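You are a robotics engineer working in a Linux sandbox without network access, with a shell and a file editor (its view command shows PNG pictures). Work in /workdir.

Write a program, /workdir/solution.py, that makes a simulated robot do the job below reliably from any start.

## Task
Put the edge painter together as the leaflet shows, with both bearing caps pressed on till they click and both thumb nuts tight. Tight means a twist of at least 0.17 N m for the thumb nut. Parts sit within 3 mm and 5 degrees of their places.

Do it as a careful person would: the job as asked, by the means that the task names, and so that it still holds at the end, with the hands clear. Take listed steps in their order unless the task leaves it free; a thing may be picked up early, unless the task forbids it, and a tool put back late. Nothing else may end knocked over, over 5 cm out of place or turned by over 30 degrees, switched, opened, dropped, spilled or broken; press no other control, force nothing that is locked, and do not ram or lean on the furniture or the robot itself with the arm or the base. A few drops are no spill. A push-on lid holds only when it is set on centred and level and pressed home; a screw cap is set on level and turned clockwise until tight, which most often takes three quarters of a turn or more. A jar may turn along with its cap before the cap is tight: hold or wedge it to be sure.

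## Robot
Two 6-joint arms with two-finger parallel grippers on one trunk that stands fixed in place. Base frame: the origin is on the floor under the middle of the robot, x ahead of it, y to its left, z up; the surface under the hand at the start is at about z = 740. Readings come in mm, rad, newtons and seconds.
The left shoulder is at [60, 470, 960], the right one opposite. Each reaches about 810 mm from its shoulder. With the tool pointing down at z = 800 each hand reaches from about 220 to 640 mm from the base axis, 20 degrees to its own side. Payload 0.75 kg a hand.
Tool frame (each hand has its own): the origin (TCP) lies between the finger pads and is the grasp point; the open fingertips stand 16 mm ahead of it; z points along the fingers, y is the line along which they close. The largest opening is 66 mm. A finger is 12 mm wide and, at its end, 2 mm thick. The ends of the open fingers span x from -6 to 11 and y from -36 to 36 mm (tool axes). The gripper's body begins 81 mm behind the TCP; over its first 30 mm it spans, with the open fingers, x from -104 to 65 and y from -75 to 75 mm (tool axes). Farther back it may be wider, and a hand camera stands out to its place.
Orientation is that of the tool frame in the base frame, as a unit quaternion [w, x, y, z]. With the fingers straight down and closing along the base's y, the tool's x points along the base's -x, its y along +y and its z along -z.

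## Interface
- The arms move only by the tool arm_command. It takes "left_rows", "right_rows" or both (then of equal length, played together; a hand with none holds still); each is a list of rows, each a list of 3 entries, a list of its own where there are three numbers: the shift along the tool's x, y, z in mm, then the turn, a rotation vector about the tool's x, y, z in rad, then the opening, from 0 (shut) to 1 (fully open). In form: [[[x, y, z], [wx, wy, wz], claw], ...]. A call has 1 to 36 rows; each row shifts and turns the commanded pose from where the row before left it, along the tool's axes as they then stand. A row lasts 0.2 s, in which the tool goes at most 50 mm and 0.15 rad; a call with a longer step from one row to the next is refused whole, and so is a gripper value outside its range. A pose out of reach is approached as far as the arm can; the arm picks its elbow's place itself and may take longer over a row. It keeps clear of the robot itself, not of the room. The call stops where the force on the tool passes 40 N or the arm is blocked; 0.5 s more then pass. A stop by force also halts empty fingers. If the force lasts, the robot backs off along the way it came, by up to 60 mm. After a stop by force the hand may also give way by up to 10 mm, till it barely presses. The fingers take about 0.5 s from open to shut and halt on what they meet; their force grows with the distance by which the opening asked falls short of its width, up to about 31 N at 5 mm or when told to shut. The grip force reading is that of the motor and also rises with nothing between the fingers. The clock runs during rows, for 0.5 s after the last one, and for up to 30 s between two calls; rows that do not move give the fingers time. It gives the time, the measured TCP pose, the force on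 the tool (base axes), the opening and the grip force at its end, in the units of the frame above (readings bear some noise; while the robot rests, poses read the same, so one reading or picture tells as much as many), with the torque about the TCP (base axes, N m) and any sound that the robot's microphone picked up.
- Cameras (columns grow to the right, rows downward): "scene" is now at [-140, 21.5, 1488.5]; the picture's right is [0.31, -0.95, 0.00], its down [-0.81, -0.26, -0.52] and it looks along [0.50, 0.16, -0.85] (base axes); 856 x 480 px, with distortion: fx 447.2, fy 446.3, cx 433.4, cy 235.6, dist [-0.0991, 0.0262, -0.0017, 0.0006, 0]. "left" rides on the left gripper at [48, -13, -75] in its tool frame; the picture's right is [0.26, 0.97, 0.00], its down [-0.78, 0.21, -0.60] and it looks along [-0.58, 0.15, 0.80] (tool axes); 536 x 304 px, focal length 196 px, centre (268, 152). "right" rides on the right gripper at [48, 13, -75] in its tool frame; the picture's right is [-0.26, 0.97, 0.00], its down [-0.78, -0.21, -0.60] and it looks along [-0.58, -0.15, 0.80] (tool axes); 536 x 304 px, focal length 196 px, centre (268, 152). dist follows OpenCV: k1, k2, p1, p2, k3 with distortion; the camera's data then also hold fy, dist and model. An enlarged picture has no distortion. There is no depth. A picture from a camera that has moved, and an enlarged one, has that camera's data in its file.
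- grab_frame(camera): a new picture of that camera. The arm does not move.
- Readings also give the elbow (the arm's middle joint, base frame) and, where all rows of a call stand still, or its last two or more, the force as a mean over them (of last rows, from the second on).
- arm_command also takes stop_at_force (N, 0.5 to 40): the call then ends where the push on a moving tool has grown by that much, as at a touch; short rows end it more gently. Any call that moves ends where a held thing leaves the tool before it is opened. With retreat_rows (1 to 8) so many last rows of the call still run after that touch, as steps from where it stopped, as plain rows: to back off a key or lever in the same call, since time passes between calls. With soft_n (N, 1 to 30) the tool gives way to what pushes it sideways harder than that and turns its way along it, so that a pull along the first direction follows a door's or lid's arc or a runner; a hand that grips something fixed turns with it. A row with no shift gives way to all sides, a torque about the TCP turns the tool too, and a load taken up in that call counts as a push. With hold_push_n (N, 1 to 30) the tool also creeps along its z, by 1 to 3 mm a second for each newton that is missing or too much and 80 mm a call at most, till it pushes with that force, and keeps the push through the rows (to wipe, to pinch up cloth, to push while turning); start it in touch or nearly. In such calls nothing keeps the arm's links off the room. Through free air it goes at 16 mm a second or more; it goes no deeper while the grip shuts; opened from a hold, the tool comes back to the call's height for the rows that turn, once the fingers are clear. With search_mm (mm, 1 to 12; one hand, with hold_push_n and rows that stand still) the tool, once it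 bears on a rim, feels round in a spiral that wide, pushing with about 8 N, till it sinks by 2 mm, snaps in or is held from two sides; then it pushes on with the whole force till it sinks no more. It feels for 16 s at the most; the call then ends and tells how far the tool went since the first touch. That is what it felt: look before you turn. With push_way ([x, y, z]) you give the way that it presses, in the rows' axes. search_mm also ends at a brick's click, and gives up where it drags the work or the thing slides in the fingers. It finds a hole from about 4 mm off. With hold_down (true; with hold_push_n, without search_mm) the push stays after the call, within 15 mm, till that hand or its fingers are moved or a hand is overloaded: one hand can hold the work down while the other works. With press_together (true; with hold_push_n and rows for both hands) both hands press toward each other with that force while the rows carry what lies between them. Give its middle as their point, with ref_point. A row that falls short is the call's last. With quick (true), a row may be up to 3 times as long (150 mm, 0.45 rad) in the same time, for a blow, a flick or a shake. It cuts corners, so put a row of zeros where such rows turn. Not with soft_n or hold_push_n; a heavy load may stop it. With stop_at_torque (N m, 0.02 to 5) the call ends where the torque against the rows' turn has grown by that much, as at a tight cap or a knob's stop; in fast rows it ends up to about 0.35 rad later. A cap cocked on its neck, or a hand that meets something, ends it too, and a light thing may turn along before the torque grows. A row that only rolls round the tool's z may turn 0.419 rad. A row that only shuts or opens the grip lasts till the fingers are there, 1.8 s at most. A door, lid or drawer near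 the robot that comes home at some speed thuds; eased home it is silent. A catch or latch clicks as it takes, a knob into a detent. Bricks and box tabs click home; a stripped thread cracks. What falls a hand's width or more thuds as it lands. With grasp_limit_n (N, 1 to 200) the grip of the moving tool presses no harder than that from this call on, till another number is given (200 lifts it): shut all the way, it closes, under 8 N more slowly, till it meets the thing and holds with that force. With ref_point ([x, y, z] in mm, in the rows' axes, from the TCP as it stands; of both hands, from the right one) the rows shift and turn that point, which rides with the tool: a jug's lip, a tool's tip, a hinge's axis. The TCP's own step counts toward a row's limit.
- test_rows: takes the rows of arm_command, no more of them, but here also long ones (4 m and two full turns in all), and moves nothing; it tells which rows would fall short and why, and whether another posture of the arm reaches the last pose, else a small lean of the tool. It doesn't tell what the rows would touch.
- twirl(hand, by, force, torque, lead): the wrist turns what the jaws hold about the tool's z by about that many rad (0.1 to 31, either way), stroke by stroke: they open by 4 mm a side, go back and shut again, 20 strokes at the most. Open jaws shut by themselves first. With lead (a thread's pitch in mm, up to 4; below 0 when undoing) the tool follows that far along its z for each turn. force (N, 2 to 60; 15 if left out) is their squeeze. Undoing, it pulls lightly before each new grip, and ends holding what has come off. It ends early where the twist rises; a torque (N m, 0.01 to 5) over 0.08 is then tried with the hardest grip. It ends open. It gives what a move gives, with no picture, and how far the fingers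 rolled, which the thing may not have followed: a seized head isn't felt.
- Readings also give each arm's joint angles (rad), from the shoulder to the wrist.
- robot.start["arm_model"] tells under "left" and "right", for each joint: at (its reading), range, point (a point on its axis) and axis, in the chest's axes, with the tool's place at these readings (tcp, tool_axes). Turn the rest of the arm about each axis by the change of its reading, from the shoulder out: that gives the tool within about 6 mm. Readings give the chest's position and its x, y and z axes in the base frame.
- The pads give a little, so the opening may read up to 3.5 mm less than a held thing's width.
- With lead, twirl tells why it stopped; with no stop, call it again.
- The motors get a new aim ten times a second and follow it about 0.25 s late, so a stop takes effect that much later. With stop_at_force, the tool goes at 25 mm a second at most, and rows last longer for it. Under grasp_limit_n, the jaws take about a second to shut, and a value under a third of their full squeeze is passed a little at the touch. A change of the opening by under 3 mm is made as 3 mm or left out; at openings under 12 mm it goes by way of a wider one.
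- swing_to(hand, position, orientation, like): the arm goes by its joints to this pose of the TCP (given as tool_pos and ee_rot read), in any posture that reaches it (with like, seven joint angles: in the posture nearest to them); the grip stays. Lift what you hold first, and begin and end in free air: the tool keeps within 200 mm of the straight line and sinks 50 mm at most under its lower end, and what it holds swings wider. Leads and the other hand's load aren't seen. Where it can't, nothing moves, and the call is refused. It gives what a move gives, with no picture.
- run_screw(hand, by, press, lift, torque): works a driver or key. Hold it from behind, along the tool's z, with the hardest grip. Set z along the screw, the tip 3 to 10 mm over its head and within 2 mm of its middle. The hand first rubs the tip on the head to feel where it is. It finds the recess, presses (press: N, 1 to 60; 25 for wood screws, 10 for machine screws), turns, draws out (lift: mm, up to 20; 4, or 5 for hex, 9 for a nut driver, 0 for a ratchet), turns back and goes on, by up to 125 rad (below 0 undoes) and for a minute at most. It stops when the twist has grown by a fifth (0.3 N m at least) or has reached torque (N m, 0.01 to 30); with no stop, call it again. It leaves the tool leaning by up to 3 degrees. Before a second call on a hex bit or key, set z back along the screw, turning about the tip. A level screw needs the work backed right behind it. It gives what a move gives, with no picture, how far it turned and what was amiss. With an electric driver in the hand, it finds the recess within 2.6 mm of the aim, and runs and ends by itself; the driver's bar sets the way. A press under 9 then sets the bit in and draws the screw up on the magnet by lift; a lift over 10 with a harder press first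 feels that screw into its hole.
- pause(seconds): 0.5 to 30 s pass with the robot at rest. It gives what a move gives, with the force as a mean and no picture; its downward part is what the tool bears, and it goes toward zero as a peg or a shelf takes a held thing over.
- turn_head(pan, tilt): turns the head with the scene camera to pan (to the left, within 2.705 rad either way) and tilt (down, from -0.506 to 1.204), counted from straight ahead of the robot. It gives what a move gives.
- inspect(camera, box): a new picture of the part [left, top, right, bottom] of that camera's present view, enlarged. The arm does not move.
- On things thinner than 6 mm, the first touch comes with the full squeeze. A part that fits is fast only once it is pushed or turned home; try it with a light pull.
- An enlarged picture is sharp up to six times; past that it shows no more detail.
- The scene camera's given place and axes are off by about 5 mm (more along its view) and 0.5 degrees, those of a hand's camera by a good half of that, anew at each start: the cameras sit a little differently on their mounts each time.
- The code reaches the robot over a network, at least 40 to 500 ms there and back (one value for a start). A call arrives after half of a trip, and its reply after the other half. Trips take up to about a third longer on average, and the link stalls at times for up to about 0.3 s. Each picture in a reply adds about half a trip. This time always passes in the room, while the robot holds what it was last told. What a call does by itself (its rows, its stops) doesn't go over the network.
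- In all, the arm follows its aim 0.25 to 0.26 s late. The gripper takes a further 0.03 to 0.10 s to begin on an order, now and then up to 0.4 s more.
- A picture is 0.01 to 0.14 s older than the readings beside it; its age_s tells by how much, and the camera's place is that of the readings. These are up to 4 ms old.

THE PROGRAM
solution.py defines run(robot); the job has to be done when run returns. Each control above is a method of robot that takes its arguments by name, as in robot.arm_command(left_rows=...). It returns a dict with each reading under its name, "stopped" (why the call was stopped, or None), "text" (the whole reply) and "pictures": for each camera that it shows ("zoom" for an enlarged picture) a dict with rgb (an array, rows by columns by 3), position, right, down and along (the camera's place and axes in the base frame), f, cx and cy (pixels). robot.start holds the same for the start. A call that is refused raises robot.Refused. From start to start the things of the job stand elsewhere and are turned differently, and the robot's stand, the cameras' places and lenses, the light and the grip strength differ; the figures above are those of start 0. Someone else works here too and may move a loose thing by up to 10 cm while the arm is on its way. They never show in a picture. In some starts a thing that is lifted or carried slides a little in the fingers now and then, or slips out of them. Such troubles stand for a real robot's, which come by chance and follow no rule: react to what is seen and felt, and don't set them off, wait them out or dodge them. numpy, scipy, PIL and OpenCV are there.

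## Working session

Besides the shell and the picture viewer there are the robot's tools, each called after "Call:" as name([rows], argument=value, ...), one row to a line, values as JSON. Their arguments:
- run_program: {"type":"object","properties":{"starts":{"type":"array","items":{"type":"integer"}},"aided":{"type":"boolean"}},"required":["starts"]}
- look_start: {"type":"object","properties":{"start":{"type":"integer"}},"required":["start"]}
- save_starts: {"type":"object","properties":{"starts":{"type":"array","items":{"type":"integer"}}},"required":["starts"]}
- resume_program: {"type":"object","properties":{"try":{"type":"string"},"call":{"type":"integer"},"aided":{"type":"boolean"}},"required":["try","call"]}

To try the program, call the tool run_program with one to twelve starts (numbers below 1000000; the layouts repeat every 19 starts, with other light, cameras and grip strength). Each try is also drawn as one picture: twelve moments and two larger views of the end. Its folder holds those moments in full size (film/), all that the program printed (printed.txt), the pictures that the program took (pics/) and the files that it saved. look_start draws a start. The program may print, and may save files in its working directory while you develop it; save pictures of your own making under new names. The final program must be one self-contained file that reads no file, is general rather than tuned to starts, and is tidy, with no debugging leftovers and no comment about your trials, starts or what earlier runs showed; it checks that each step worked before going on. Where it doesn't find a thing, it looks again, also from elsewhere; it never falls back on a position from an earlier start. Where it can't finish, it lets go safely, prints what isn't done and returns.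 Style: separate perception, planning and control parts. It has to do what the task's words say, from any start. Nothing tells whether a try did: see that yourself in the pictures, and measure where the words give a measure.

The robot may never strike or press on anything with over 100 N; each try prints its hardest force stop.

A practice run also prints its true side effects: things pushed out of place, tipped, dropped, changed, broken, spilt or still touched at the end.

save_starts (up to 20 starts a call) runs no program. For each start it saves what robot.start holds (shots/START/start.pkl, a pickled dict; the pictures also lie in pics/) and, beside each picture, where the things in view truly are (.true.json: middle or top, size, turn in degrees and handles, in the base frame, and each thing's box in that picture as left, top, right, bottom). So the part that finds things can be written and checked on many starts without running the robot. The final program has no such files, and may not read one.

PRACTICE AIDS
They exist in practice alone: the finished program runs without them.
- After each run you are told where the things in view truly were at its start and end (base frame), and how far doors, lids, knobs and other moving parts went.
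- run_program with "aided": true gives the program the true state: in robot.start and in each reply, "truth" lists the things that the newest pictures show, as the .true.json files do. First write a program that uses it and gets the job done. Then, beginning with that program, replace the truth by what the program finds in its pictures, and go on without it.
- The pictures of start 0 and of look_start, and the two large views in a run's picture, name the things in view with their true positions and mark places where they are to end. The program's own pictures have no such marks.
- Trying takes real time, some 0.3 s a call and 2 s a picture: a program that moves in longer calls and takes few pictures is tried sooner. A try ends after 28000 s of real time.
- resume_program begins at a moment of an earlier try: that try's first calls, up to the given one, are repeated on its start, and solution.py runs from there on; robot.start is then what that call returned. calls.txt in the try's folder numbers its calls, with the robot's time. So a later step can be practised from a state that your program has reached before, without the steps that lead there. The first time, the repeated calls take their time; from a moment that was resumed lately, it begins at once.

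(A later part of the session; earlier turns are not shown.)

```bash
cd /workdir && cat src/l_skills.py src/m_job.py
```

```text
# ======================================================================== control: skills

class Skills:
    """What the hands can do. One arm works at a time, while the other is parked."""
    SEATED = 2.6  # the height over its seat above which a part has not gone in
    HOLE_SHADE = 0.85
    STROKE, NUT_GAP, NUT_DEPTH, TIGHT = 5.3, 31.0, 4.5, 0.19

    def __init__(self, robot, world):
        self.world = world
        self.arms = [Arm(robot, world, hand) for hand in ("left", "right")]
        self.sight, self.planner = Sight(robot, world), Planner(world, self.arms)

    def park(self, but=None):
        for arm in self.arms:
            if arm is not but:
                arm.park()

    def _go(self, arm, tool, gap=None):
        self.park(but=arm)
        if arm.load is None:
            arm.claw = (gap or Gripper.WIDEST) / Gripper.WIDEST
        arm.travel(tool)

    def withdraw(self):
        """Backs the arms out of whatever they were doing. What they carry stays in the fingers."""
        for arm in self.arms:
            if arm.aim is not None and not arm.parked:
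                if arm.load is None and arm.gap > 5:
                    arm.open_to(arm.gap + 5)
                with contextlib.suppress(Trouble):
                    arm.slide(arm.tool() @ shift(z=-30) if arm.load is None else shift(z=30) @ arm.tool(), free=False)

    def calibrate(self, arm):
        """Finds the camera's place on the hand, and from a few views of the mat how the arm truly stands."""
        for count in range(4):
            self._go(arm, self.planner.calibration_view(arm, count == 0))
            for gap in (30, Gripper.WIDEST) * (count < 2):
                arm.open_to(gap)
                self.sight.find_mount(arm)
            self.sight.look(arm, apply(arm.tool() @ arm.mount, corners((-60, -40, 200), (60, 40, 200))))
        arm.calibrated = True

    def _view(self, thing, point, distance, facing=EZ):
        """Brings a free hand's camera to look at a point; gives its arm, or None if no hand gets there."""
        arm, tool, _ = self.planner.view(thing, point, distance, facing)
        if arm:
            self._go(arm, tool)
        return arm

    def sweep(self):
        """Searches the workplace with the hands' cameras till no thing is lost."""
        for y, x in itertools.product((0, -140, 140, -280, 260), (-160, -20, 120)):
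            point = apply(self.world.mat, (x, y, 0))
            arm = self.world.lost() and self._view(None, point, 260)
            if arm:
                with contextlib.suppress(Trouble):
                    self.sight.look(arm, point + corners((-70, -70, 0), (70, 70, 0)))
                    self.sight.seek_nearby()

    def examine(self, thing):
        """Makes sure on which side a thing lies, and which way a cap's holes face."""
        point, sides = thing.pose[:3, 3], [unit(side * thing.pose[:3, 2] + 0.3 * EZ) for side in (1, -1)]
        facing = min(sides, key=lambda side: self.planner.view(thing, point, 200, side)[2]) if thing.kind is CAP else EZ
        arm = self._view(thing, point, 200, facing)
        if arm is None:
            raise Trouble("no camera gets a view of the " + thing.kind.name)
        self.sight.rest_of(arm, thing)
        if thing.kind is CAP:
            flips = [UPRIGHT, OVERTURNED]
            shades = [self.sight.hole_shade(thing.pose @ flip) for flip in flips]
            for k, flip in enumerate(flips):
                face = -(thing.pose @ flip)[:3, 2]
                if shades[k] is None and (shades[1 - k] or 1) > self.HOLE_SHADE and face[2] > -0.5:
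                    self.sight.look_at(self._view(thing, point, 200, unit(face + 0.3 * EZ)) or arm, thing)
                    shades[k] = self.sight.hole_shade(thing.pose @ flip)
            thing.pose = thing.pose @ flips[np.argmin([shade or self.HOLE_SHADE for shade in shades])]
        thing.examined = True

    def _take_hold(self, move):
        arm, thing = move.arm, move.thing
        self._go(arm, move.taking(thing.pose) @ shift(z=-50), move.wide)
        self.sight.look_at(arm, thing)
        arm.poise(move.taking(thing.pose), 6.0)
        self.sight.look_at(arm, thing)
        target, planned = move.taking(thing.pose), inv(move.grip)
        arm.settle(target, 1.0)
        if not arm.shut_on(move.width):
            raise Trouble("the fingers missed the " + thing.kind.name)
        miss = offset(inv(arm.tool()) @ target @ planned, planned)
        arm.take(thing, move.width, nudged(planned, miss * (1, 0, 1, 0, 1, 0)))
        arm.heard = ""

    def _let_go(self, move):
        move.arm.release(move.parting)
        move.arm.slide(move.arm.tool() @ shift(z=-35))

    def transfer(self, move):
        """Takes a thing, unless it is in the hand already, and brings it to the move's goal."""
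        arm = move.arm
        if arm.load is None:
            self._take_hold(move)
            self.sight.watch_load(arm)
            arm.slide(shift(z=35) @ arm.tool(), free=False)
        if move.seat is None:
            self._set_down(move)
        else:
            self._insert(move)

    def _set_down(self, move):
        arm, thing = move.arm, move.thing
        self._go(arm, shift(z=22) @ move.goal @ inv(arm.hold))
        with contextlib.suppress(Trouble):
            self.sight.watch_load(arm)
        if arm.load is None:
            raise Trouble("the %s is gone from the fingers" % thing.kind.name)
        target = move.goal @ inv(arm.hold)
        arm.poise(target, 6.0)
        arm.line_up(target, 6.0, 10, 1.5)
        arm.lower(target[2, 3], 0.7 * arm.LIGHT_PUSH)
        note("release", offset(arm.tool(), target))
        thing.put(move.goal, 2, 2)
        self._let_go(move)
        self.sight.look_at(arm, thing)
        note("put down", offset(thing.pose, move.goal))

    def drag(self, move):
        """Slides the frame over the table, since it is too heavy to lift."""
        arm, frame = move.arm, move.thing
        self._take_hold(move)
        try:
            arm.drag(move.goal @ inv(frame.pose) @ arm.tool())
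            arm.relax()
        finally:
            step = offset(arm.tool() @ arm.hold, frame.pose)
            frame.put(nudged(frame.pose, step * (1, 1, 0, 0, 0, 1)), 2, 2)
            self._let_go(move)
        self.sight.look_at(arm, frame)
        note("dragged", offset(frame.pose, move.goal))

    def _insert(self, move):
        """Lines the thing in hand up with its seat and lowers it home; tries again from wherever it catches."""
        arm, thing, frame = move.arm, move.thing, self.world.frame
        level, end = ENTRY[thing.kind], REST_HEIGHT.get(thing.kind, 0.0)

        def tool(height):
            return shift(z=height) @ frame.pose @ move.seat @ inv(arm.hold)

        def height():
            return arm.tool()[2, 3] - tool(0)[2, 3]

        def watch():
            self.sight.watch_load(arm)
            self.sight.confirm(frame)

        def sinks(touch, depth):
            """Bears lightly on the thing at the height touch, and feels round till it has sunk below depth."""
            arm.lower(tool(touch)[2, 3], arm.LIGHT_PUSH)
            note("lowered", thing.kind.name, offset(arm.tool(), tool(touch)))
            for radius in (2.0, 3.3, 4.6):
                if height() > depth:
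                    arm.rub(radius)
                    note("rubbed", offset(arm.tool(), tool(touch)))
            return height() <= depth

        self._go(arm, tool(level + 24))
        watch()
        for attempt in range(4):
            arm.poise(tool(level), 7.0)
            watch()
            arm.line_up(pose(0.7 * (attempt > 1) * rot(EZ * 2.1 * attempt)[0]) @ tool(level), 7.0, thing.kind.radius, 0.55)
            if sinks(level, level - 2.2):
                if height() > end + 5:
                    arm.slide(tool(end + 2), 5.0, False)
                if sinks(end, end + self.SEATED) and (thing.kind is not CAP or self._click(arm, height)):
                    break
            level = np.clip(height(), end + 4, ENTRY[thing.kind])
        else:
            raise Trouble("the %s does not go into its place" % thing.kind.name)
        arm.relax()
        thing.seat = shift(z=end * (thing.kind is NUT)) @ move.seat
        self._let_go(move)

    @staticmethod
    def _click(arm, height):
        """Presses the cap in hand harder and harder till it clicks."""
        for force in (18, 26, 34):
            if "snap" not in arm.heard:
                arm.press(force)
                note("pressed", force, height(), arm.heard)
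        return "snap" in arm.heard

    def check_seat(self, thing):
        """Looks whether a thing sits on its seat, also from elsewhere. If it does not, it counts as loose or lost."""
        frame, arm = self.world.frame, next((arm for arm in self.arms if not arm.parked), None)
        for side in range(3):
            if side or arm is None:
                arm = self._view(frame, (frame.pose @ thing.seat)[:3, 3], 160, unit(EZ + rot(EZ * 2.1 * side)[0] * 0.6))
            place = arm and self.sight.seat_error(arm, thing)
            if place is not None and thing.kind.sits(place, thing.seat):
                if thing.kind is TROUGH:
                    thing.seat = shift(np.clip(place[0, 3], -1, 1) - thing.seat[0, 3]) @ thing.seat
                return
        thing.seat, thing.done = None, False
        thing.pose, thing.covariance = None if place is None else frame.pose @ place, spread(1.5, 2.5)
        raise Trouble("the %s does not sit in its place" % thing.kind.name)

    def _over_nut(self, arm, nut, aside, roll):
        """The pose in which the upright hand holds a nut, aside of its TCP, with its last joint at the reading roll."""
        centre = (self.world.frame.pose @ nut.seat)[:3, 3]
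        return upright(arm, centre + (Gripper.TIP[2] - self.NUT_DEPTH) * EZ, roll) @ shift(-aside)

    def _grip_nut(self, arm, nut, aside, roll):
        """Turns the open hand back, measures the nut's height and takes hold of it anew. Gives that height over its seat."""
        side, home = arm.linkage.side, SEATS[NUT][0][2, 3]
        arm.open_to(self.NUT_GAP)
        arm.roll(side * (arm.q[5] - roll), pace=0.4, rest=1)
        place = self.sight.seat_error(arm, nut)
        if place is not None:
            nut.seat = shift(z=np.clip(place[2, 3], home, home + THREAD_LENGTH + 1) - nut.seat[2, 3]) @ nut.seat
        target = self._over_nut(arm, nut, aside, roll)
        arm.line_up(target, 0.0, 12, 0.9)
        if abs(arm.tool()[2, 3] - target[2, 3]) > 2.2:
            arm.poise(target, 5.0)
            arm.settle(target, 0.9)
        arm.relax()
        note("at nut", offset(arm.tool(), target), nut.seat[2, 3] - home)
        if not arm.shut_on(NUT.widths[0]):
            raise Trouble("the fingers missed the thumb nut on its stud")
        return nut.seat[2, 3] - home

    def screw(self, nut):
        """Runs a nut down its stud stroke by stroke, till it has twice resisted with the twist that counts as tight."""
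        arm = self.planner.turner((self.world.frame.pose @ nut.seat)[:3, 3])
        start, stops = arm.linkage.side * self.STROKE / 2, 0
        self._go(arm, shift(z=25) @ self._over_nut(arm, nut, 2.0, start), self.NUT_GAP)
        self.sight.look_at(arm, self.world.frame)
        arm.poise(self._over_nut(arm, nut, 2.0, start), 1.5)
        for _ in range(14):
            aside = 3.5 if stops else 2.0
            height = self._grip_nut(arm, nut, aside, start)
            stopped = arm.roll(1.5 if stops else self.STROKE, aside, stop_at_torque=self.TIGHT)
            note("stroke", stopped, arm.q[5], arm.twist, arm.gap)
            stops += stopped
            if stops == 3:
                break
            nut.seat = shift(z=-min(height, 0.0 if stops else THREAD_PITCH * self.STROKE / (2 * np.pi))) @ nut.seat
        else:
            raise Trouble("the thumb nut does not get tight")
        arm.open_to(self.NUT_GAP)
        arm.slide(arm.tool() @ shift(z=-30))
        if height > 2.4:
            raise Trouble("the thumb nut jams above the deck")


# ======================================================================== the job

class Job:
    """The leaflet's steps in their order. After any trouble the arms back out, and the step begins anew with a look round."""
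    HEAD_POSES = ((0.0, 0.85), (0.15, 0.95), (-0.15, 0.75))
    PATIENCE = 8

    def __init__(self, robot):
        self.robot, self.world = robot, World()
        self.skills = Skills(robot, self.world)
        self.sight, self.planner = self.skills.sight, self.skills.planner
        world = self.world
        self.parts = [world.trough, world.wiper, world.roller, *world.caps, world.deck, *world.nuts]
        self.head_poses = itertools.cycle(self.HEAD_POSES)

    def _persist(self, step, thing):
        """Repeats a step till it has worked."""
        while True:
            try:
                return step(thing)
            except Trouble as trouble:
                thing.failures += 1
                print("Trying again:", trouble)
                note("TROUBLE", trouble)
                if thing.failures >= self.PATIENCE:
                    raise
                with contextlib.suppress(Trouble):
                    self.skills.withdraw()

    def _look_round(self, needed):
        """Brings the world up to date, and makes sure that the needed things are found."""
        self.skills.park()
        if self.world.mat is None:
            pan, tilt = next(self.head_poses)
            self.robot.turn_head(pan=pan, tilt=tilt)
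        self.sight.survey()
        for arm in self.skills.arms:
            if not arm.calibrated:
                self.skills.calibrate(arm)
        if any(thing in needed for thing in self.world.lost()):
            self.skills.sweep()
        for thing in self.world.lost():
            if thing in needed:
                raise Trouble("the %s is nowhere to be seen" % thing.kind.name)

    def _bring_frame(self):
        """Clears the frame's way and drags it to where the arms can build on it."""
        for _ in range(8):
            move, path, in_way = self.planner.drag()
            if move is None:
                return
            if not in_way:
                self.skills.drag(move)
            elif in_way[0].examined:
                self.skills.transfer(self.planner.next_move(in_way[0], False, path))
            else:
                self.skills.examine(in_way[0])

    def _prepare(self, frame):
        self._look_round(self.world.things if frame.failures < 2 else [frame])
        self._bring_frame()

    def _install(self, thing):
        self._look_round([self.world.frame, thing])
        if thing.held:
            self.skills.transfer(self.planner.next_move(thing, direct=thing.failures % 2 == 1))
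        for _ in range(6):
            if thing.seat is None:
                if not thing.examined:
                    self.skills.examine(thing)
                self.skills.transfer(self.planner.next_move(thing))
        if thing.seat is None:
            raise Trouble("the %s does not get to its place" % thing.kind.name)
        self.skills.check_seat(thing)
        if thing.kind is NUT:
            self.skills.screw(thing)
        thing.done = True

    def assemble(self):
        self._persist(self._prepare, self.world.frame)
        for thing in self.parts:
            self._persist(self._install, thing)

    def leave(self):
        """Puts down what a hand still holds, and takes the hands clear."""
        with contextlib.suppress(Trouble):
            self.skills.withdraw()
            for arm in self.skills.arms:
                if arm.load is not None:
                    self.skills.transfer(self.planner.next_move(arm.load, direct=False))
        with contextlib.suppress(Trouble):
            self.skills.park()


def run(robot):
    job = Job(robot)
    try:
        job.assemble()
    except Trouble as trouble:
        print("Giving up:", trouble)
    job.leave()
    missing = [thing.kind.name for thing in job.parts if not thing.done]
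    print("Not done: " + ", ".join(missing) if missing else "The edge painter is put together.")
```

```bash
cd /workdir && cat dev/truth.py dev/harness.py dev/lg.py dev/nut.py dev/pics.py dev/x2.py dev/t14.py
```

```text
import pickle,json,time,os,sys
np.set_printoptions(suppress=True,precision=2,linewidth=200)
NAMES={'edge painter frame':FRAME,'paint trough':TROUGH,'paint wiper':WIPER,'paint roller':ROLLER,'roller cradle':CRADLE,'guide deck':DECK,'bearing cap':CAP,'thumb nut':NUT}
MATS=[(395, 70), (395, 120), (495, 20), (395, 70), (395, -80), (395, 20), (395, 20), (395, 20), (395, 70), (495, 20), (445, 20), (445, 70), (395, 70), (445, 70), (445, 20), (495, 20), (395, 120), (495, 120), (445, 20)]
LAYOUTS=[[('edge painter frame', 414.0, 89.0, -171.0), ('paint trough', 440.0, 307.0, 124.0), ('paint roller', 354.0, 273.0, -74.0), ('paint wiper', 287.0, 116.0, 105.0), ('guide deck', 456.0, -90.0, -3.0), ('bearing cap', 444.0, -233.0, 29.0), ('bearing cap', 235.0, 118.0, -75.0), ('thumb nut', 507.0, -6.0, -14.0), ('thumb nut', 347.0, -186.0, -154.0)], [('edge painter frame', 400.0, 95.0, 173.0), ('paint trough', 498.0, 245.0, 34.0), ('paint roller', 402.0, 231.0, -66.0), ('paint wiper', 227.0, 136.0, -139.0), ('guide deck', 427.0, -96.0, 54.0), ('bearing cap', 495.0, 179.0, -14.0), ('bearing cap', 413.0, 336.0, -74.0), ('thumb nut', 296.0, 241.0, -138.0), ('thumb nut', 246.0, -114.0, 77.0)], [('edge painter frame', 452.0, 70.0, -166.0), ('paint trough', 615.0, 10.0, 76.0), ('paint roller', 481.0, 184.0, -108.0), ('paint wiper', 388.0, -25.0, 41.0), ('guide deck', 538.0, -220.0, 74.0), ('bearing cap', 648.0, 116.0, -170.0), ('bearing cap', 495.0, -51.0, 68.0), ('thumb nut', 428.0, -109.0, -104.0), ('thumb nut', 445.0, -182.0, -18.0)], [('edge painter frame', 418.0, 94.0, -165.0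), ('paint trough', 498.0, 235.0, 116.0), ('paint roller', 284.0, 235.0, -89.0), ('paint wiper', 269.0, -97.0, -131.0), ('guide deck', 432.0, -176.0, 70.0), ('bearing cap', 287.0, 91.0, 80.0), ('bearing cap', 342.0, -210.0, 84.0), ('thumb nut', 456.0, -53.0, -125.0), ('thumb nut', 323.0, -73.0, -2.0)], [('edge painter frame', 360.0, -153.0, 175.0), ('paint trough', 458.0, -35.0, -133.0), ('paint roller', 294.0, 78.0, -66.0), ('paint wiper', 335.0, -252.0, -17.0), ('guide deck', 514.0, -294.0, 85.0), ('bearing cap', 224.0, -65.0, -116.0), ('bearing cap', 411.0, 59.0, 17.0), ('thumb nut', 526.0, -165.0, 116.0), ('thumb nut', 485.0, 61.0, 37.0)], [('edge painter frame', 420.0, 11.0, -170.0), ('paint trough', 315.0, 189.0, -17.0), ('paint roller', 445.0, 188.0, -104.0), ('paint wiper', 540.0, 154.0, 135.0), ('guide deck', 394.0, -147.0, -152.0), ('bearing cap', 247.0, 142.0, -113.0), ('bearing cap', 548.0, -71.0, -169.0), ('thumb nut', 374.0, 95.0, -84.0), ('thumb nut', 259.0, 58.0, 8.0)], [('edge painter frame', 433.0, 16.0, 91.0), ('paint trough', 544.0, 237.0, -132.0), ('paint roller', 407.0, 181.0, -98.0), ('paint wiper', 514.0, 166.0, 123.0), ('guide deck', 360.0, -209.0, 105.0), ('bearing cap', 261.0, -119.0, -143.0), ('bearing cap', 546.0, -6.0, -11.0), ('thumb nut', 478.0, -128.0, 90.0), ('thumb nut', 226.0, -43.0, 121.0)], [('edge painter frame', 379.0, 19.0, 56.0), ('paint trough', 407.0, 226.0, 134.0), ('paint roller', 295.0, 156.0, -85.0), ('paint wiper', 489.0, 166.0, -18.0), ('guide deck', 440.0, -233.0, 102.0), ('bearing cap', 527.0, -47.0, 76.0), ('bearing cap', 490.0, -95.0, -155.0), ('thumb nut', 355.0, -293.0, 134.0), ('thumb nut', 289.0, -124.0, -167.0)], [('edge painter frame', 405.0, 63.0, -91.0), ('paint trough', 509.0, -13.0, -63.0), ('paint roller',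 288.0, 198.0, -83.0), ('paint wiper', 294.0, 82.0, -66.0), ('guide deck', 454.0, -170.0, -60.0), ('bearing cap', 390.0, 252.0, -116.0), ('bearing cap', 499.0, 230.0, -40.0), ('thumb nut', 232.0, 31.0, 163.0), ('thumb nut', 236.0, -206.0, 51.0)], [('edge painter frame', 530.0, 20.0, -90.0), ('paint trough', 611.0, 77.0, -88.0), ('paint roller', 560.0, 167.0, -61.0), ('paint wiper', 630.0, -89.0, 17.0), ('guide deck', 490.0, -169.0, 96.0), ('bearing cap', 343.0, -108.0, 18.0), ('bearing cap', 335.0, -200.0, 106.0), ('thumb nut', 354.0, -1.0, 53.0), ('thumb nut', 427.0, 73.0, -30.0)], [('edge painter frame', 515.0, 9.0, 16.0), ('paint trough', 443.0, 175.0, -28.0), ('paint roller', 289.0, 130.0, -98.0), ('paint wiper', 312.0, -109.0, 130.0), ('guide deck', 477.0, -131.0, -15.0), ('bearing cap', 331.0, 55.0, -32.0), ('bearing cap', 282.0, -189.0, -32.0), ('thumb nut', 504.0, -243.0, 131.0), ('thumb nut', 373.0, -34.0, -72.0)], [('edge painter frame', 549.0, 158.0, -81.0), ('paint trough', 573.0, 302.0, 65.0), ('paint roller', 432.0, 162.0, -96.0), ('paint wiper', 559.0, 25.0, 176.0), ('guide deck', 401.0, -48.0, 4.0), ('bearing cap', 415.0, 84.0, -115.0), ('bearing cap', 334.0, 251.0, -141.0), ('thumb nut', 493.0, -177.0, -160.0), ('thumb nut', 333.0, -130.0, 44.0)], [('edge painter frame', 399.0, 100.0, -96.0), ('paint trough', 512.0, 227.0, 41.0), ('paint roller', 282.0, 171.0, -95.0), ('paint wiper', 535.0, 336.0, 10.0), ('guide deck', 450.0, -184.0, 158.0), ('bearing cap', 485.0, 7.0, 76.0), ('bearing cap', 379.0, -13.0, 14.0), ('thumb nut', 295.0, -127.0, 117.0), ('thumb nut', 523.0, 74.0, -128.0)], [('edge painter frame', 518.0, 57.0, -174.0), ('paint trough', 354.0, -5.0, -143.0), ('paint roller', 458.0, 185.0, -111.0), ('paint wiper', 459.0, 323.0, -102.0), ('guide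 deck', 550.0, -88.0, -15.0), ('bearing cap', 525.0, -213.0, -82.0), ('bearing cap', 360.0, 149.0, -124.0), ('thumb nut', 420.0, -64.0, -161.0), ('thumb nut', 382.0, -148.0, 126.0)], [('edge painter frame', 480.0, 20.0, -90.0), ('paint trough', 557.0, 152.0, -86.0), ('paint roller', 446.0, 175.0, -87.0), ('paint wiper', 555.0, 52.0, 161.0), ('guide deck', 481.0, -225.0, -100.0), ('bearing cap', 332.0, 37.0, -55.0), ('bearing cap', 347.0, -150.0, -35.0), ('thumb nut', 376.0, 35.0, 68.0), ('thumb nut', 369.0, -62.0, -178.0)], [('edge painter frame', 469.0, 10.0, 102.0), ('paint trough', 613.0, 170.0, -100.0), ('paint roller', 404.0, 163.0, -102.0), ('paint wiper', 328.0, 80.0, 110.0), ('guide deck', 479.0, -154.0, 6.0), ('bearing cap', 610.0, 34.0, 68.0), ('bearing cap', 481.0, 230.0, -42.0), ('thumb nut', 366.0, -127.0, -1.0), ('thumb nut', 490.0, -251.0, 25.0)], [('edge painter frame', 423.0, 136.0, -87.0), ('paint trough', 316.0, 179.0, -20.0), ('paint roller', 282.0, 273.0, -65.0), ('paint wiper', 474.0, 360.0, 124.0), ('guide deck', 519.0, -78.0, -85.0), ('bearing cap', 343.0, -10.0, 152.0), ('bearing cap', 400.0, -172.0, -21.0), ('thumb nut', 526.0, 88.0, -46.0), ('thumb nut', 372.0, -81.0, -78.0)], [('edge painter frame', 503.0, 55.0, -79.0), ('paint trough', 515.0, 365.0, 2.0), ('paint roller', 559.0, 236.0, -123.0), ('paint wiper', 449.0, 178.0, 149.0), ('guide deck', 573.0, -121.0, 3.0), ('bearing cap', 333.0, 245.0, 66.0), ('bearing cap', 344.0, -97.0, -39.0), ('thumb nut', 400.0, 160.0, 32.0), ('thumb nut', 464.0, -98.0, 44.0)], [('edge painter frame', 480.0, 20.0, -90.0), ('paint trough', 565.0, 61.0, 104.0), ('paint roller', 371.0, 94.0, -111.0), ('paint wiper', 278.0, -224.0, -5.0), ('guide deck', 522.0, -214.0, 80.0), ('bearing cap', 332.0, 24.0, -175.0), ('bearing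 cap', 454.0, 195.0, -85.0), ('thumb nut', 521.0, 191.0, -135.0), ('thumb nut', 332.0, -133.0, 69.0)]]
def layout_of(things):
    f=[t for t in things if t['name']=='edge painter frame'][0]
    return int(np.argmin([np.hypot(L[0][1]-f['centre'][0],L[0][2]-f['centre'][1])+abs((L[0][3]-f['yaw']+180)%360-180) for L in LAYOUTS]))
def truth_world(i,world=None):
    w=world or World();w.mat=shift(*MATS[i],740)
    for name,x,y,yaw in LAYOUTS[i]+[('roller cradle',*t[1:]) for t in LAYOUTS[i] if t[0]=='paint roller']:
        k=NAMES[name];th=next((x for x in w.things if x.kind is k and x.pose is None),None)
        rest=shift(z=24) if k is ROLLER else k.rests[0]
        th.put(pose((x,y,740),rot(EZ*yaw*DEG))@rest,2,2)
    return w
class Log:
    def __init__(s,robot): s.r=robot; s.log=[]; s.start=robot.start; s.n=0; s.Refused=robot.Refused; s.clock=0; s.truth=robot.start.get('truth')
    def __getattr__(s,n):
        def f(**k):
            try: r=getattr(s.r,n)(**k)
            except s.Refused as e: s.n+=1;note('REFUSED',n,e);raise
            s.n+=1; s.clock=r.get('clock',s.clock)
            if r.get('truth'): s.truth=r['truth']
            extra={a:b for a,b in r.items() if a not in s.start and not a.endswith('mean force') and a not in ('stopped','text','pictures','taken','stops so far') and 'allow a turn' not in a and 'times;' not in a and not a.startswith('stopped in')}
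            if extra or r.get('stopped'): note('EXTRA',n,r.get('stopped'),extra)
            s.log.append((s.n,n,k,{a:(b if a!='pictures' else {c:{x:y for x,y in p.items() if x!='rgb'} for c,p in b.items()}) for a,b in r.items()}))
            return r
        return f
LOG=None;LOOKS=[];NOTES=[]
def fmt(a):
    if isinstance(a,np.ndarray) and a.shape==(6,): return '[%s | %s]'%(' '.join('%.1f'%x for x in a[:3]),' '.join('%.1f'%x for x in a[3:]/DEG))
    if isinstance(a,(float,np.floating)): return '%.2f'%a
    return str(a).replace('\n',' ; ')
def note(*a): NOTES.append('%d %s'%(LOG.n,' '.join(fmt(x) for x in a)))
def draw(pic,cam,bodies):
    im=np.ascontiguousarray(np.clip(255*(pic.rgb[...,::-1].clip(0)/255)**0.7,0,255).astype('u1'))
    t=Traces(pic,cam,bodies,4)
    if len(t.body):
        gap,tr=t.match(np.zeros(len(t.body)),0.9)
        for p,w in zip(t.pixels,tr):
            cv2.circle(im,tuple(int(v) for v in np.round(p*16)),12,(0,255,0) if w>0.4 else (0,0,255),-1,cv2.LINE_AA,4)
    return im
def hook():
    look,measure,transfer,drag=Sight.look,Sight._measure,Skills.transfer,Skills.drag
    def look2(s,arm,*a,**k):
        before=arm.calibration.state.copy();t0=time.time()
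        rec=dict(hand=arm.hand,mount=arm.mount,gap=arm.gap,hold=arm.hold if arm.load else None,held=s.world.things.index(arm.load) if arm.load else None,things=[(t.kind.name,t.pose,t.covariance,t.seat,t.held) for t in s.world.things],mat=s.world.mat)
        try: look(s,arm,*a,**k)
        finally:
            cam=s.camera;bodies=[Body(MAT,s.world.mat)]+list(s.bodies.values())
            note('look',arm.hand,offset(arm.tool(),arm.calibration.tool(arm.q,before)),'sup %.2f n %d'%(cam.support,cam.count),' '.join('%s%d'%(t.kind.name.split()[-1][:2],100*b.support) for t,b in s.bodies.items() if b.count>=20),'%.1fs'%(time.time()-t0))
            cv2.imwrite('L%03d.jpg'%LOG.n,np.hstack([draw(p,cam,bodies) for p in s.pictures]))
            LOOKS.append(dict(rec,n=LOG.n,q=arm.q.copy(),cam=cam.pose,cov=cam.covariance))
    def measure2(s,thing,body,camera,wide):
        b=measure(s,thing,body,camera,wide)
        rest=[Body(x.shape,x.pose) for t,x in s.bodies.items() if t is not thing]
        cv2.imwrite('L%03d.jpg'%LOG.n,np.hstack([draw(p,camera,[Body(MAT,s.world.mat),b]+rest) for p in s.pictures]))
        return b
    def describe(m):
        th=m.thing;t=m.taking(th.pose);g=m.goal@m.grip
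        note('MOVE',th.kind.name,m.arm.hand,'w%d lean %d>%d skew %d'%(m.width,np.degrees(np.arccos(min(1,-t[2,2]))),np.degrees(np.arccos(min(1,-g[2,2]))),m.skew/DEG),th.pose[:2,3].round(),'->',m.goal[:2,3].round(),'seat' if m.seat is not None else '')
    def transfer2(s,m): describe(m);transfer(s,m)
    def drag2(s,m): describe(m);drag(s,m)
    Sight.look,Sight._measure,Skills.transfer,Skills.drag=look2,measure2,transfer2,drag2
main=run
def run(robot):
    global LOG
    LOG=Log(robot);hook();t0=time.time()
    try: main(LOG)
    except Exception:
        import traceback;note(traceback.format_exc());print(traceback.format_exc()[-700:])
    finally:
        print('calls',LOG.n,'clock %.0f real %.0f'%(LOG.clock,time.time()-t0))
        open('notes.txt','w').write('\n'.join(NOTES)+'\n')
        pickle.dump(LOG.log,open('log.pkl','wb'));pickle.dump(LOOKS,open('looks.pkl','wb'))
import io,base64
def _kinds(): return {k:v for k,v in globals().items() if isinstance(v,Kind)}
class _P(pickle.Pickler):
    def persistent_id(s,o):
        if isinstance(o,Log): return 'robot'
        if isinstance(o,(Picture,itertools.cycle)): return 'none'
        if isinstance(o,Kind): return next((k for k,v in _kinds().items() if v is o),None)
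        if isinstance(o,type) and o.__name__ in globals() and globals()[o.__name__] is o: return o.__name__
class _U(pickle.Unpickler):
    def persistent_load(s,i): return LOG if i=='robot' else None if i=='none' else globals()[i]
def save_state(job):
    sight=job.sight;keep=sight.pictures,sight.camera,sight.bodies;sight.pictures=sight.camera=sight.bodies=None
    try:
        with open('state_%d.pkl'%LOG.n,'wb') as f: _P(f).dump(job)
    except Exception as e: note('no state',e)
    sight.pictures,sight.camera,sight.bodies=keep
STATE=None;JOB=None
def hook_job():
    install,init,screw,insert=Job._install,Job.__init__,Skills.screw,Skills._insert
    def install2(s,thing):
        if thing.done: return
        save_state(s);note('STATE',thing.kind.name);install(s,thing)
    def init2(s,robot):
        global JOB
        JOB=s
        if STATE is None: return init(s,robot)
        s.__dict__.update(_U(io.BytesIO(base64.b64decode(STATE[1]))).load().__dict__);s.head_poses=itertools.cycle(s.HEAD_POSES);LOG.n=STATE[0]
    def screw2(s,nut): save_state(JOB);note('STATE screw');screw(s,nut)
    def insert2(s,m): save_state(JOB);note('STATE insert');insert(s,m)
    Job._install,Job.__init__,Skills.screw,Skills._insert=install2,init2,screw2,insert2
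    prepare=Job._prepare
    Job._prepare=lambda s,f: None if STATE else prepare(s,f)
hook_job()
d=sorted(__import__('glob').glob('runs/'+sys.argv[1]+'*'))[-1];lo,hi=int(sys.argv[2]),int(sys.argv[3])
def q2R(q): return Rotation.from_quat([q[1],q[2],q[3],q[0]]).as_matrix()
cmd={};f=lambda v,s=1,p='%6.1f':''.join(p%x for x in np.asarray(v)*s)
for n,name,k,r in pickle.load(open(d+'/log.pkl','rb')):
    moved=[]
    if name=='swing_to': cmd[k['hand']]=pose(k['position'],q2R(k['orientation']));moved=[k['hand']]
    elif name=='arm_command':
        for h in ('left','right'):
            if h+'_rows' in k:
                for s,w,c in k[h+'_rows']: cmd[h]=cmd.get(h,np.eye(4))@pose(s,rot(w))
                moved.append(h)
    elif 'hand' in k: moved=[k['hand']]
    for h in moved:
        if lo<=n<=hi:
            L=Linkage(h);T=pose(r[h+'_tool_pos'],q2R(r[h+'_ee_rot']));q=L.joints(T);qc=L.joints(cmd[h])
            print(n,name[:5],'%5.1f'%r['clock'],f(T[:3,3]),'|e',f(T[:3,3]-cmd[h][:3,3],1,'%5.1f'),'|lag',f(q-qc,1000,'%4.0f'),'|F',f(r.get(h+'_mean force',r[h+'_contact_force']),1,'%5.1f'),'|T',f(r[h+'_wrist_torque'],1,'%6.2f'),'|g',r[h+'_finger_gap'],(r['stopped'] or '')[:60])
d=sorted(__import__('glob').glob('runs/'+sys.argv[1]+'*'))[-1];lo,hi=int(sys.argv[2]),int(sys.argv[3]);last=None
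for n,name,k,r in pickle.load(open(d+'/log.pkl','rb')):
    if lo<=n<=hi and name=='grab_frame' and r.get('truth'):
        s=str([(t['name'][:3],t['centre'],t['yaw'],t.get('tilt')) for t in r['truth'] if ('thumb' in t['name'] and t['centre'][2]>760) or 'painter frame' in t['name']])
        if s!=last: print(n,s)
        last=s
import glob
def load_run(tag):
    d=sorted(glob.glob('runs/'+tag+'*'))[-1];log=pickle.load(open(d+'/log.pkl','rb'))
    files=sorted((f for f in glob.glob(d+'/pics/*.png') if not os.path.basename(f).startswith('000_')),key=lambda f:int(os.path.basename(f).split('_')[0]))
    shots=[(n,r) for n,name,k,r in log if name in('grab_frame','inspect')]
    assert len(files)==len(shots),(len(files),len(shots))
    table={n:(f,list(r['pictures'].values())[0],r.get('truth')) for (n,r),f in zip(shots,files)}
    def picture(n):
        f,data,_=table[n];return Picture(dict(data,rgb=cv2.imread(f)[...,::-1]))
    def pictures(n):
        a,b=picture(n-1),picture(n);b.drift=inv(a.camera)@b.camera;return [a,b]
    return {l['n']:l for l in pickle.load(open(d+'/looks.pkl','rb'))},pictures,table
def note(*a): pass
def yaw(robot):
    t=robot.grab_frame(camera='left')['truth']
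    f=[x for x in t if 'painter frame' in x['name']][0]
    return [(n['yaw']-f['yaw'])%360 for n in t if 'thumb' in n['name'] and n['centre'][2]>760]
def main(robot):
    w=World();st=dict(robot.start);st['pictures']=robot.grab_frame(camera='left')['pictures'];robot.start=st
    arm=Arm(robot,w,'left');arm.claw=31/66;arm.jump(arm.q);arm.open_to(31)
    arm.roll(-0.3,3.5,rest=1)
    print('start',yaw(robot));arm.open_to(0)
    for sign,count in ((-1,9),(1,11)):
        for k in range(count):
            tw=[]
            for j in range(3):
                arm.roll(0.025*sign,3.5,rest=2);tw.append(arm.twist)
            print('%.2f'%arm.q[5],np.array(tw),yaw(robot),arm.gap)
def note(*a): pass
class FakeRobot:
    def __init__(s,i): s.start=pickle.load(open(f'shots/{i}/start.pkl','rb'))
def describe(m):
    th=m.thing;t=m.taking(th.pose);g=m.goal@m.grip;q=m.arm.calibration.joints(t);q2=m.arm.calibration.joints(g)
    return '%s%d %d>%d q%.2f>%.2f%s'%(m.arm.hand[0],m.width,np.degrees(np.arccos(min(1,-t[2,2]))),np.degrees(np.arccos(min(1,-g[2,2]))),q[2],q2[2],('!' if m.seat is not None else '')+(' skew%d'%(m.skew/DEG) if m.skew else ''))
for i in (list(map(int,sys.argv[1:])) or range(19)):
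    t0=time.time()
    w=truth_world(i);r=FakeRobot(i)
    arms=[Arm(r,w,h) for h in ('left','right')];P=Planner(w,arms)
    print(i,end=' ')
    try:
      for k in range(8):
        m,path,way=P.drag()
        if m is None: break
        if way:
            a=P.next_move(way[0],False,path);print('aside',way[0].kind.name[-4:],describe(a),end=' | ');way[0].pose=a.goal
        else:
            print('drag',describe(m),np.round(offset(m.goal,w.frame.pose)[[0,1,5]]*(1,1,1/DEG)),end=' | ');w.frame.pose=m.goal
    except Trouble as e: print('TROUBLE',e,end=' ')
    pts=apply(w.frame.pose,np.array(SEATS[NUT])[:,:3,3]);print('nut r',[int(min(norm((p-a.linkage.shoulder)[:2]) for a in arms)) for p in pts])
    res=[]
    for th in [w.trough,w.wiper,w.roller,*w.caps,w.deck,*w.nuts]:
        out=[]
        if th.kind is CAP:
            c=[P.view(th,th.pose[:3,3],200,s*th.pose[:3,2])[2] for s in (1,-1)]
            if min(c)>4: out.append('view %.1f %.1f'%tuple(c))
        for k in range(5):
            try: m=P.next_move(th)
            except Trouble: out.append('NONE');th.seat=w.open_seats(th.kind)[0];break
            out.append(describe(m));th.pose=m.goal
            if m.seat is not None: th.seat=m.seat;break
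        th.done=True
        res.append(th.kind.name[-3:]+' '+', '.join(out))
    print('    ',' | '.join(res),'%.0fs'%(time.time()-t0),flush=True)
```

```bash
cd /workdir && ls runs/022_start9 | head -40; ls runs/022_start9/film; cat mj.py; grep -vE " look |guess|found|mount| hold |STATE" runs/022_start9/notes.txt | sed -n 1,200p
```

```text
L015.jpg
L025.jpg
L028.jpg
L032.jpg
L043.jpg
L052.jpg
L055.jpg
L059.jpg
L064.jpg
L067.jpg
L072.jpg
L077.jpg
L085.jpg
L088.jpg
L091.jpg
L101.jpg
L108.jpg
L111.jpg
L117.jpg
L122.jpg
L125.jpg
L139.jpg
L147.jpg
L150.jpg
L156.jpg
L162.jpg
L170.jpg
L174.jpg
L177.jpg
L183.jpg
L188.jpg
L191.jpg
L207.jpg
L223.jpg
L231.jpg
L234.jpg
L241.jpg
L246.jpg
L250.jpg
L265.jpg
00_0s.png
01_59s.png
02_109s.png
03_137s.png
04_191s.png
05_274s.png
06_363s.png
07_501s.png
08_648s.png
09_762s.png
10_884s.png
11_998s.png
import sys,glob,cv2,numpy as np
d=sys.argv[1]
if not d.startswith('runs'): d=sorted(glob.glob('runs/'+d+'*'))[-1]
ims=[]
for a in sys.argv[2:]:
    z=a.endswith('z');f=a.endswith('f');n=int(a.rstrip('zfp'))
    if a.endswith('p'): im=cv2.imread(glob.glob(f'{d}/pics/{n:03d}_*.png')[0]);im=(255*(im/255.)**0.7).astype('u1')
    else: im=cv2.imread(f'{d}/L{n:03d}.jpg')
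    parts=[im[:,536:]] if z else [im[:,:536]] if f else [im] if a.endswith('p') else [im[:,:536],im[:,536:]]
    for p in parts:
        p=np.ascontiguousarray(p);cv2.putText(p,a,(4,14),0,0.5,(0,255,255),1);ims.append(p)
cols=2 if len(ims)<=4 else 3
h=max(i.shape[0] for i in ims);w=max(i.shape[1] for i in ims);M=np.zeros((-(-len(ims)//cols)*h,cols*w,3),'u1')
for k,i in enumerate(ims): M[k//cols*h:k//cols*h+i.shape[0],k%cols*w:k%cols*w+i.shape[1]]=i
cv2.imwrite('v/a.png',M)
5 mat [485.54  25.69] 0.66
59 MOVE thumb nut left w22 lean 0>0 skew 0 [417.  79.] -> [509. 236.] 
67 lined up 0 0.96 5.47
69 settled [-0.5 -0.8 0.8 | -0.2 0.2 0.3]
78 lined up 0 0.60 5.84
80 release [0.0 -0.5 -0.1 | -0.1 -0.1 0.3]
85 put down [-0.7 -0.4 -0.0 | 0.1 0.0 -0.5]
85 MOVE frame left w57 lean 30>30 skew 0 [521.  26.] -> [386. 101.] 
92 lined up 1 0.42 8.32
94 settled [0.4 0.6 -0.4 | 0.0 -0.1 -0.1]
101 dragged [8.4 -1.5 -0.5 | 0.0 -0.3 0.7]
105 MOVE trough left w56 lean 37>37 skew 0 [601.  84.] -> [394. 100.] seat
112 lined up 1 0.82 7.89
114 settled [-1.2 0.2 -0.0 | -0.2 0.6 0.6]
129 lined up 4 0.40 6.91
131 lowered trough [-0.6 1.2 -6.5 | 0.5 0.7 0.0]
134 lowered trough [0.1 -0.5 0.1 | 0.2 -0.1 -0.2]
139 seated trough [-0.2 -0.1 0.1 | -0.4 -0.2 -0.3] 0.82 410
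143 MOVE wiper right w29 lean 30>30 skew 0 [622. -83.] -> [ 552. -144.] 
151 lined up 1 1.01 4.61
153 settled [1.2 1.8 2.2 | 0.4 -0.2 0.3]
163 lined up 0 0.86 5.67
165 release [-0.7 0.4 -0.1 | -0.1 -0.0 0.2]
170 put down [-0.3 -0.4 -0.1 | 0.2 -0.0 0.2]
170 MOVE wiper right w17 lean 22>22 skew 0 [ 551. -144.] -> [405.  76.] seat
178 lined up 1 0.89 5.53
180 settled [0.3 1.0 -0.7 | -0.0 0.3 -0.1]
193 lined up 2 0.11 5.33
195 lowered wiper [0.8 1.0 2.3 | 0.3 -0.2 0.1]
196 rubbed [1.1 0.5 -4.4 | 0.2 -0.1 -0.2]
200 lowered wiper [2.5 2.1 3.6 | 0.8 -0.4 -0.4]
201 rubbed [3.0 1.9 3.2 | 0.4 -0.4 -0.4]
202 rubbed [2.6 2.3 2.8 | 0.6 -0.2 -0.4]
203 rubbed [3.1 1.9 2.6 | 0.6 -0.4 -0.5]
211 lined up 4 0.74 6.91
213 lowered wiper [2.2 2.1 5.8 | 1.3 -1.5 -0.0]
214 rubbed [2.4 1.3 -1.5 | 1.0 -1.4 -0.2]
215 rubbed [1.9 1.2 -2.5 | 1.0 -1.0 0.1]
217 lowered wiper [2.7 1.7 0.5 | 1.0 -1.3 0.1]
223 seated wiper [-0.2 -0.8 -0.5 | 0.7 0.3 0.9] 0.86 168
228 MOVE roller left w24 lean 7>0 skew 0 [550. 173.] -> [394. 100.] seat
236 lined up 2 0.59 3.83
238 settled [0.8 -0.3 1.7 | -0.3 -0.4 -0.0]
254 lined up 4 0.76 4.65
256 lowered roller [-0.2 0.4 -2.7 | 1.0 0.0 -0.1]
260 lowered roller [0.0 0.8 1.0 | 0.3 0.0 -0.2]
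265 seated roller [0.5 0.1 0.9 | 0.2 5.5 -0.3] 0.79 262
272 rest bearing cap 0.82 [ 0.  1. -0.]
272 holes [ 5.82  6.98 18.45 18.18] 0.59 0.38
272 MOVE bearing cap right w30 lean 37>52 skew 0 [ 334. -103.] -> [311. -65.] 
281 lined up 1 0.93 7.40
283 settled [-0.1 1.1 -0.3 | 0.5 -0.1 0.5]
291 lined up 0 0.66 5.92
293 release [-0.3 -0.5 -0.5 | 0.0 -0.2 0.2]
298 put down [-1.9 -0.7 -0.2 | -0.0 -0.0 -0.9]
298 MOVE bearing cap left w30 lean 7>7 skew 0 [309. -66.] -> [373.  90.] seat
308 lined up 2 0.61 7.12
310 settled [0.8 -0.4 1.2 | -0.1 -0.4 0.0]
323 lined up 2 0.60 5.46
325 lowered bearing cap [-0.2 0.6 -4.1 | 0.3 -0.3 -0.1]
327 lowered bearing cap [-0.3 0.3 -0.6 | 0.4 -0.2 -0.2]
328 EXTRA arm_command None {'heard': 'snap'}
328 pressed 18 -0.81 snap
333 seated bearing cap [0.0 -0.1 0.4 | -0.2 0.3 -0.4] 0.83 276
340 rest bearing cap 0.80 [ 0.  1. -0.]
340 holes [15.48 15.03 15.25 15.18] 0.65 1.02
343 holes [10.77 12.46 19.06 18.76] 0.59 0.66
343 MOVE bearing cap right w30 lean 52>37 skew 0 [ 327. -196.] -> [311. -65.] 
351 lined up 0 0.92 6.12
353 settled [0.4 0.6 -1.0 | -0.3 0.2 0.2]
362 lined up 0 0.80 6.69
364 release [-0.1 0.4 -2.6 | -0.1 0.1 0.1]
369 put down [0.6 -0.3 -0.1 | 0.1 0.1 -0.0]
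369 MOVE bearing cap left w30 lean 7>7 skew 0 [312. -66.] -> [416. 110.] seat
377 lined up 0 0.65 4.96
379 settled [-0.7 -0.3 0.1 | 0.2 0.1 0.2]
394 lined up 4 0.59 7.02
396 lowered bearing cap [-0.2 0.6 -4.4 | 0.5 -0.3 -0.2]
398 lowered bearing cap [-0.2 0.2 -1.2 | 0.5 -0.2 -0.2]
399 EXTRA arm_command None {'heard': 'snap'}
399 pressed 18 -0.74 snap
404 seated bearing cap [-0.0 0.0 0.1 | -0.3 -0.1 -0.5] 0.84 276
408 MOVE deck right w34 lean 0>0 skew 0 [ 482. -164.] -> [ 312. -125.] 
414 lined up 0 0.30 5.05
416 settled [0.2 -1.2 -0.5 | -0.2 0.3 -0.2]
425 lined up 0 0.28 5.65
427 release [0.7 0.7 -0.1 | 0.3 0.3 0.1]
432 put down [0.6 -0.4 0.0 | 0.0 0.0 -0.0]
432 MOVE deck left w34 lean 22>22 skew 0 [ 312. -126.] -> [394. 100.] seat
441 lined up 1 0.98 5.81
443 settled [0.2 1.2 -1.3 | 0.1 0.4 0.1]
455 lined up 1 0.54 6.65
457 lowered deck [-0.3 0.2 -2.6 | 0.0 -0.1 0.1]
460 lowered deck [0.5 -0.8 1.5 | 0.0 -0.0 0.1]
462 EXTRA arm_command None {'heard': 'pop'}
465 seated deck [-0.1 0.2 -0.2 | 0.2 -0.1 -0.1] 0.85 543
469 MOVE thumb nut left w22 lean 0>0 skew 0 [508. 236.] -> [342. 144.] seat
475 lined up 0 0.31 6.35
477 settled [0.6 -0.7 0.3 | 0.0 0.2 0.4]
488 lined up 0 0.08 8.90
490 lowered thumb nut [-0.2 0.1 -2.8 | 0.1 0.2 0.1]
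492 lowered thumb nut [0.5 0.2 0.1 | 0.1 0.3 -0.0]
497 seated thumb nut [-0.1 0.1 0.8 | -0.2 -1.1 -1.1] 0.78 292
505 seated thumb nut [-0.2 -0.1 0.4 | 1.1 -1.9 -0.9] 0.80 296
505 lined up 0 0.38 -0.16
506 at nut [0.5 0.2 -0.0 | -0.3 -0.3 0.4] 6.71
508 stroke False -2.64 -0.02 20.90
512 seated thumb nut [-0.0 -0.2 0.1 | -0.0 -2.3 -0.7] 0.81 294
514 lined up 2 0.19 0.17
515 at nut [0.2 -0.2 0.3 | -0.1 0.5 0.2] 5.95
517 stroke False -2.65 0.08 20.90
521 seated thumb nut [-0.0 -0.2 0.1 | -0.4 -2.3 -0.1] 0.80 296
523 lined up 2 0.37 0.98
524 at nut [0.9 -0.3 1.1 | 0.2 0.4 -0.2] 5.20
526 stroke False -2.65 0.06 20.90
530 seated thumb nut [-0.0 -0.2 0.0 | -0.3 -2.2 0.2] 0.80 296
532 lined up 2 0.62 1.33
533 at nut [-0.3 -1.1 1.4 | 0.5 0.7 -0.9] 4.39
535 stroke False -2.66 0.02 20.90
539 seated thumb nut [-0.1 -0.1 0.2 | 0.3 -2.1 -0.4] 0.81 296
541 lined up 2 0.52 1.70
542 at nut [-0.2 -1.2 1.8 | 0.5 1.1 -1.3] 3.71
544 stroke False -2.67 0.03 20.50
548 seated thumb nut [-0.0 -0.1 -0.1 | -1.3 -1.8 -0.3] 0.80 298
550 lined up 2 0.60 2.03
551 at nut [-0.0 -1.2 2.1 | 1.0 0.8 -1.1] 2.78
553 stroke False -2.66 0.03 20.50
557 seated thumb nut [-0.0 -0.1 -0.0 | -1.1 -1.9 0.0] 0.80 298
559 lined up 2 0.51 -0.71
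560 at nut [-0.5 -0.8 -0.4 | 0.5 0.5 -1.1] 1.89
562 stroke False -2.67 0.01 20.50
566 seated thumb nut [-0.1 -0.1 0.1 | -0.4 -2.3 0.7] 0.80 296
569 lined up 3 1.01 0.40
570 at nut [-0.4 -0.7 0.3 | 0.7 1.0 -1.2] 1.15
573 stroke True 1.35 -0.10 20.50
577 seated thumb nut [-0.1 -0.1 -0.0 | 1.3 -2.0 -0.8] 0.79 302
579 lined up 2 0.85 -0.40
580 at nut [-0.7 -1.1 -0.3 | -0.2 0.3 0.1] 1.13
583 stroke True 2.40 -0.08 20.50
587 seated thumb nut [-0.2 -0.1 0.1 | 1.2 -1.7 -1.6] 0.78 296
588 lined up 1 0.83 -0.05
589 at nut [0.8 -0.5 -0.1 | -0.2 0.2 0.6] 1.23
592 stroke True 2.40 -0.11 20.50
598 MOVE thumb nut left w22 lean 7>7 skew 0 [345.   4.] -> [442.  58.] seat
605 lined up 1 0.26 6.98
607 settled [0.4 -1.1 0.8 | -0.7 -0.1 0.6]
619 lined up 0 0.26 6.86
621 lowered thumb nut [0.8 0.5 -1.0 | 0.1 0.1 0.4]
622 rubbed [1.2 1.0 -5.6 | 0.4 0.2 0.7]
624 lowered thumb nut [1.4 0.8 -0.1 | 0.4 0.2 0.8]
629 seated thumb nut [-0.1 -0.1 0.5 | 0.3 0.5 -0.0] 0.79 242
638 seated thumb nut [-0.3 -0.2 0.5 | -0.3 -1.5 1.1] 0.81 296
638 lined up 0 0.69 1.13
639 at nut [-0.5 0.1 0.4 | -0.1 0.1 0.1] 6.77
641 stroke False -2.64 0.01 20.50
645 seated thumb nut [-0.2 -0.2 0.1 | -0.2 -1.3 1.5] 0.79 296
647 lined up 2 0.78 0.17
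648 at nut [-0.7 0.3 -1.2 | 0.1 0.1 -0.0] 6.00
650 stroke False -2.64 0.03 20.50
654 seated thumb nut [-0.1 -0.2 0.0 | -0.5 -1.2 1.8] 0.80 296
656 lined up 2 0.85 -2.37
658 lined up 1 0.49 6.04
660 settled [0.4 0.5 -0.4 | -0.2 -0.0 -0.1]
661 at nut [-0.2 0.6 -0.3 | -0.2 0.2 -0.1] 5.17
663 stroke False -2.65 0.05 20.50
667 seated thumb nut [-0.2 -0.2 0.0 | -0.9 -1.1 1.9] 0.79 298
668 lined up 1 0.39 -1.13
669 at nut [-0.4 0.1 -1.6 | -0.2 0.2 -0.6] 4.36
671 stroke False -2.65 0.01 20.50
675 seated thumb nut [-0.1 -0.2 0.0 | -0.8 -1.2 2.0] 0.81 296
676 lined up 1 0.40 0.67
677 at nut [0.1 -0.2 0.2 | -0.0 0.3 -0.6] 3.55
679 stroke False -2.66 -0.01 20.50
683 seated thumb nut [-0.2 -0.2 0.0 | -0.7 -0.8 0.9] 0.81 296
684 lined up 1 0.64 1.38
685 at nut [0.3 -0.1 1.5 | 0.1 0.5 -1.1] 2.74
687 stroke False -2.67 0.07 20.50
691 seated thumb nut [-0.1 -0.2 -0.0 | -0.7 -0.5 -0.1] 0.80 298
692 lined up 1 0.39 2.43
694 lined up 0 0.72 4.48
696 settled [0.3 -0.1 -1.7 | 0.0 0.2 -1.5]
697 at nut [0.2 -0.2 -1.8 | 0.0 0.2 -2.2] 1.87
699 stroke False -2.69 0.01 20.50
703 seated thumb nut [-0.2 -0.2 0.0 | -1.0 -0.7 0.9] 0.79 299
705 lined up 2 0.44 1.55
706 at nut [0.4 -0.0 1.7 | 0.3 0.6 -1.4] 1.04
709 stroke True 1.52 0.03 20.50
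713 seated thumb nut [-0.2 -0.2 -0.1 | 0.5 -1.2 -0.5] 0.79 296
714 lined up 1 0.88 -0.54
715 at nut [-0.5 0.3 -0.6 | -0.2 0.4 0.4] 0.93
718 stroke True 2.56 -0.02 20.50
722 seated thumb nut [-0.1 -0.2 -0.2 | -0.3 -1.0 -0.8] 0.81 294
723 lined up 1 0.77 -0.35
724 at nut [0.3 0.6 -1.6 | -0.6 0.5 0.4] 0.76
727 stroke True 2.53 -0.05 20.50
```

```bash
cd /workdir && python3 mj.py 022 432 454 465 497 && ls runs/022_start9/*.png runs/022_start9/*.txt start0/pics v | head -40
```

```text
runs/022_start9/calls.txt
runs/022_start9/film.png
runs/022_start9/notes.txt
runs/022_start9/printed.txt

start0/pics:
000_left.json
000_left.png
000_right.json
000_right.png
000_scene.json
000_scene.png

v:
a.png
b.png
c.png
```

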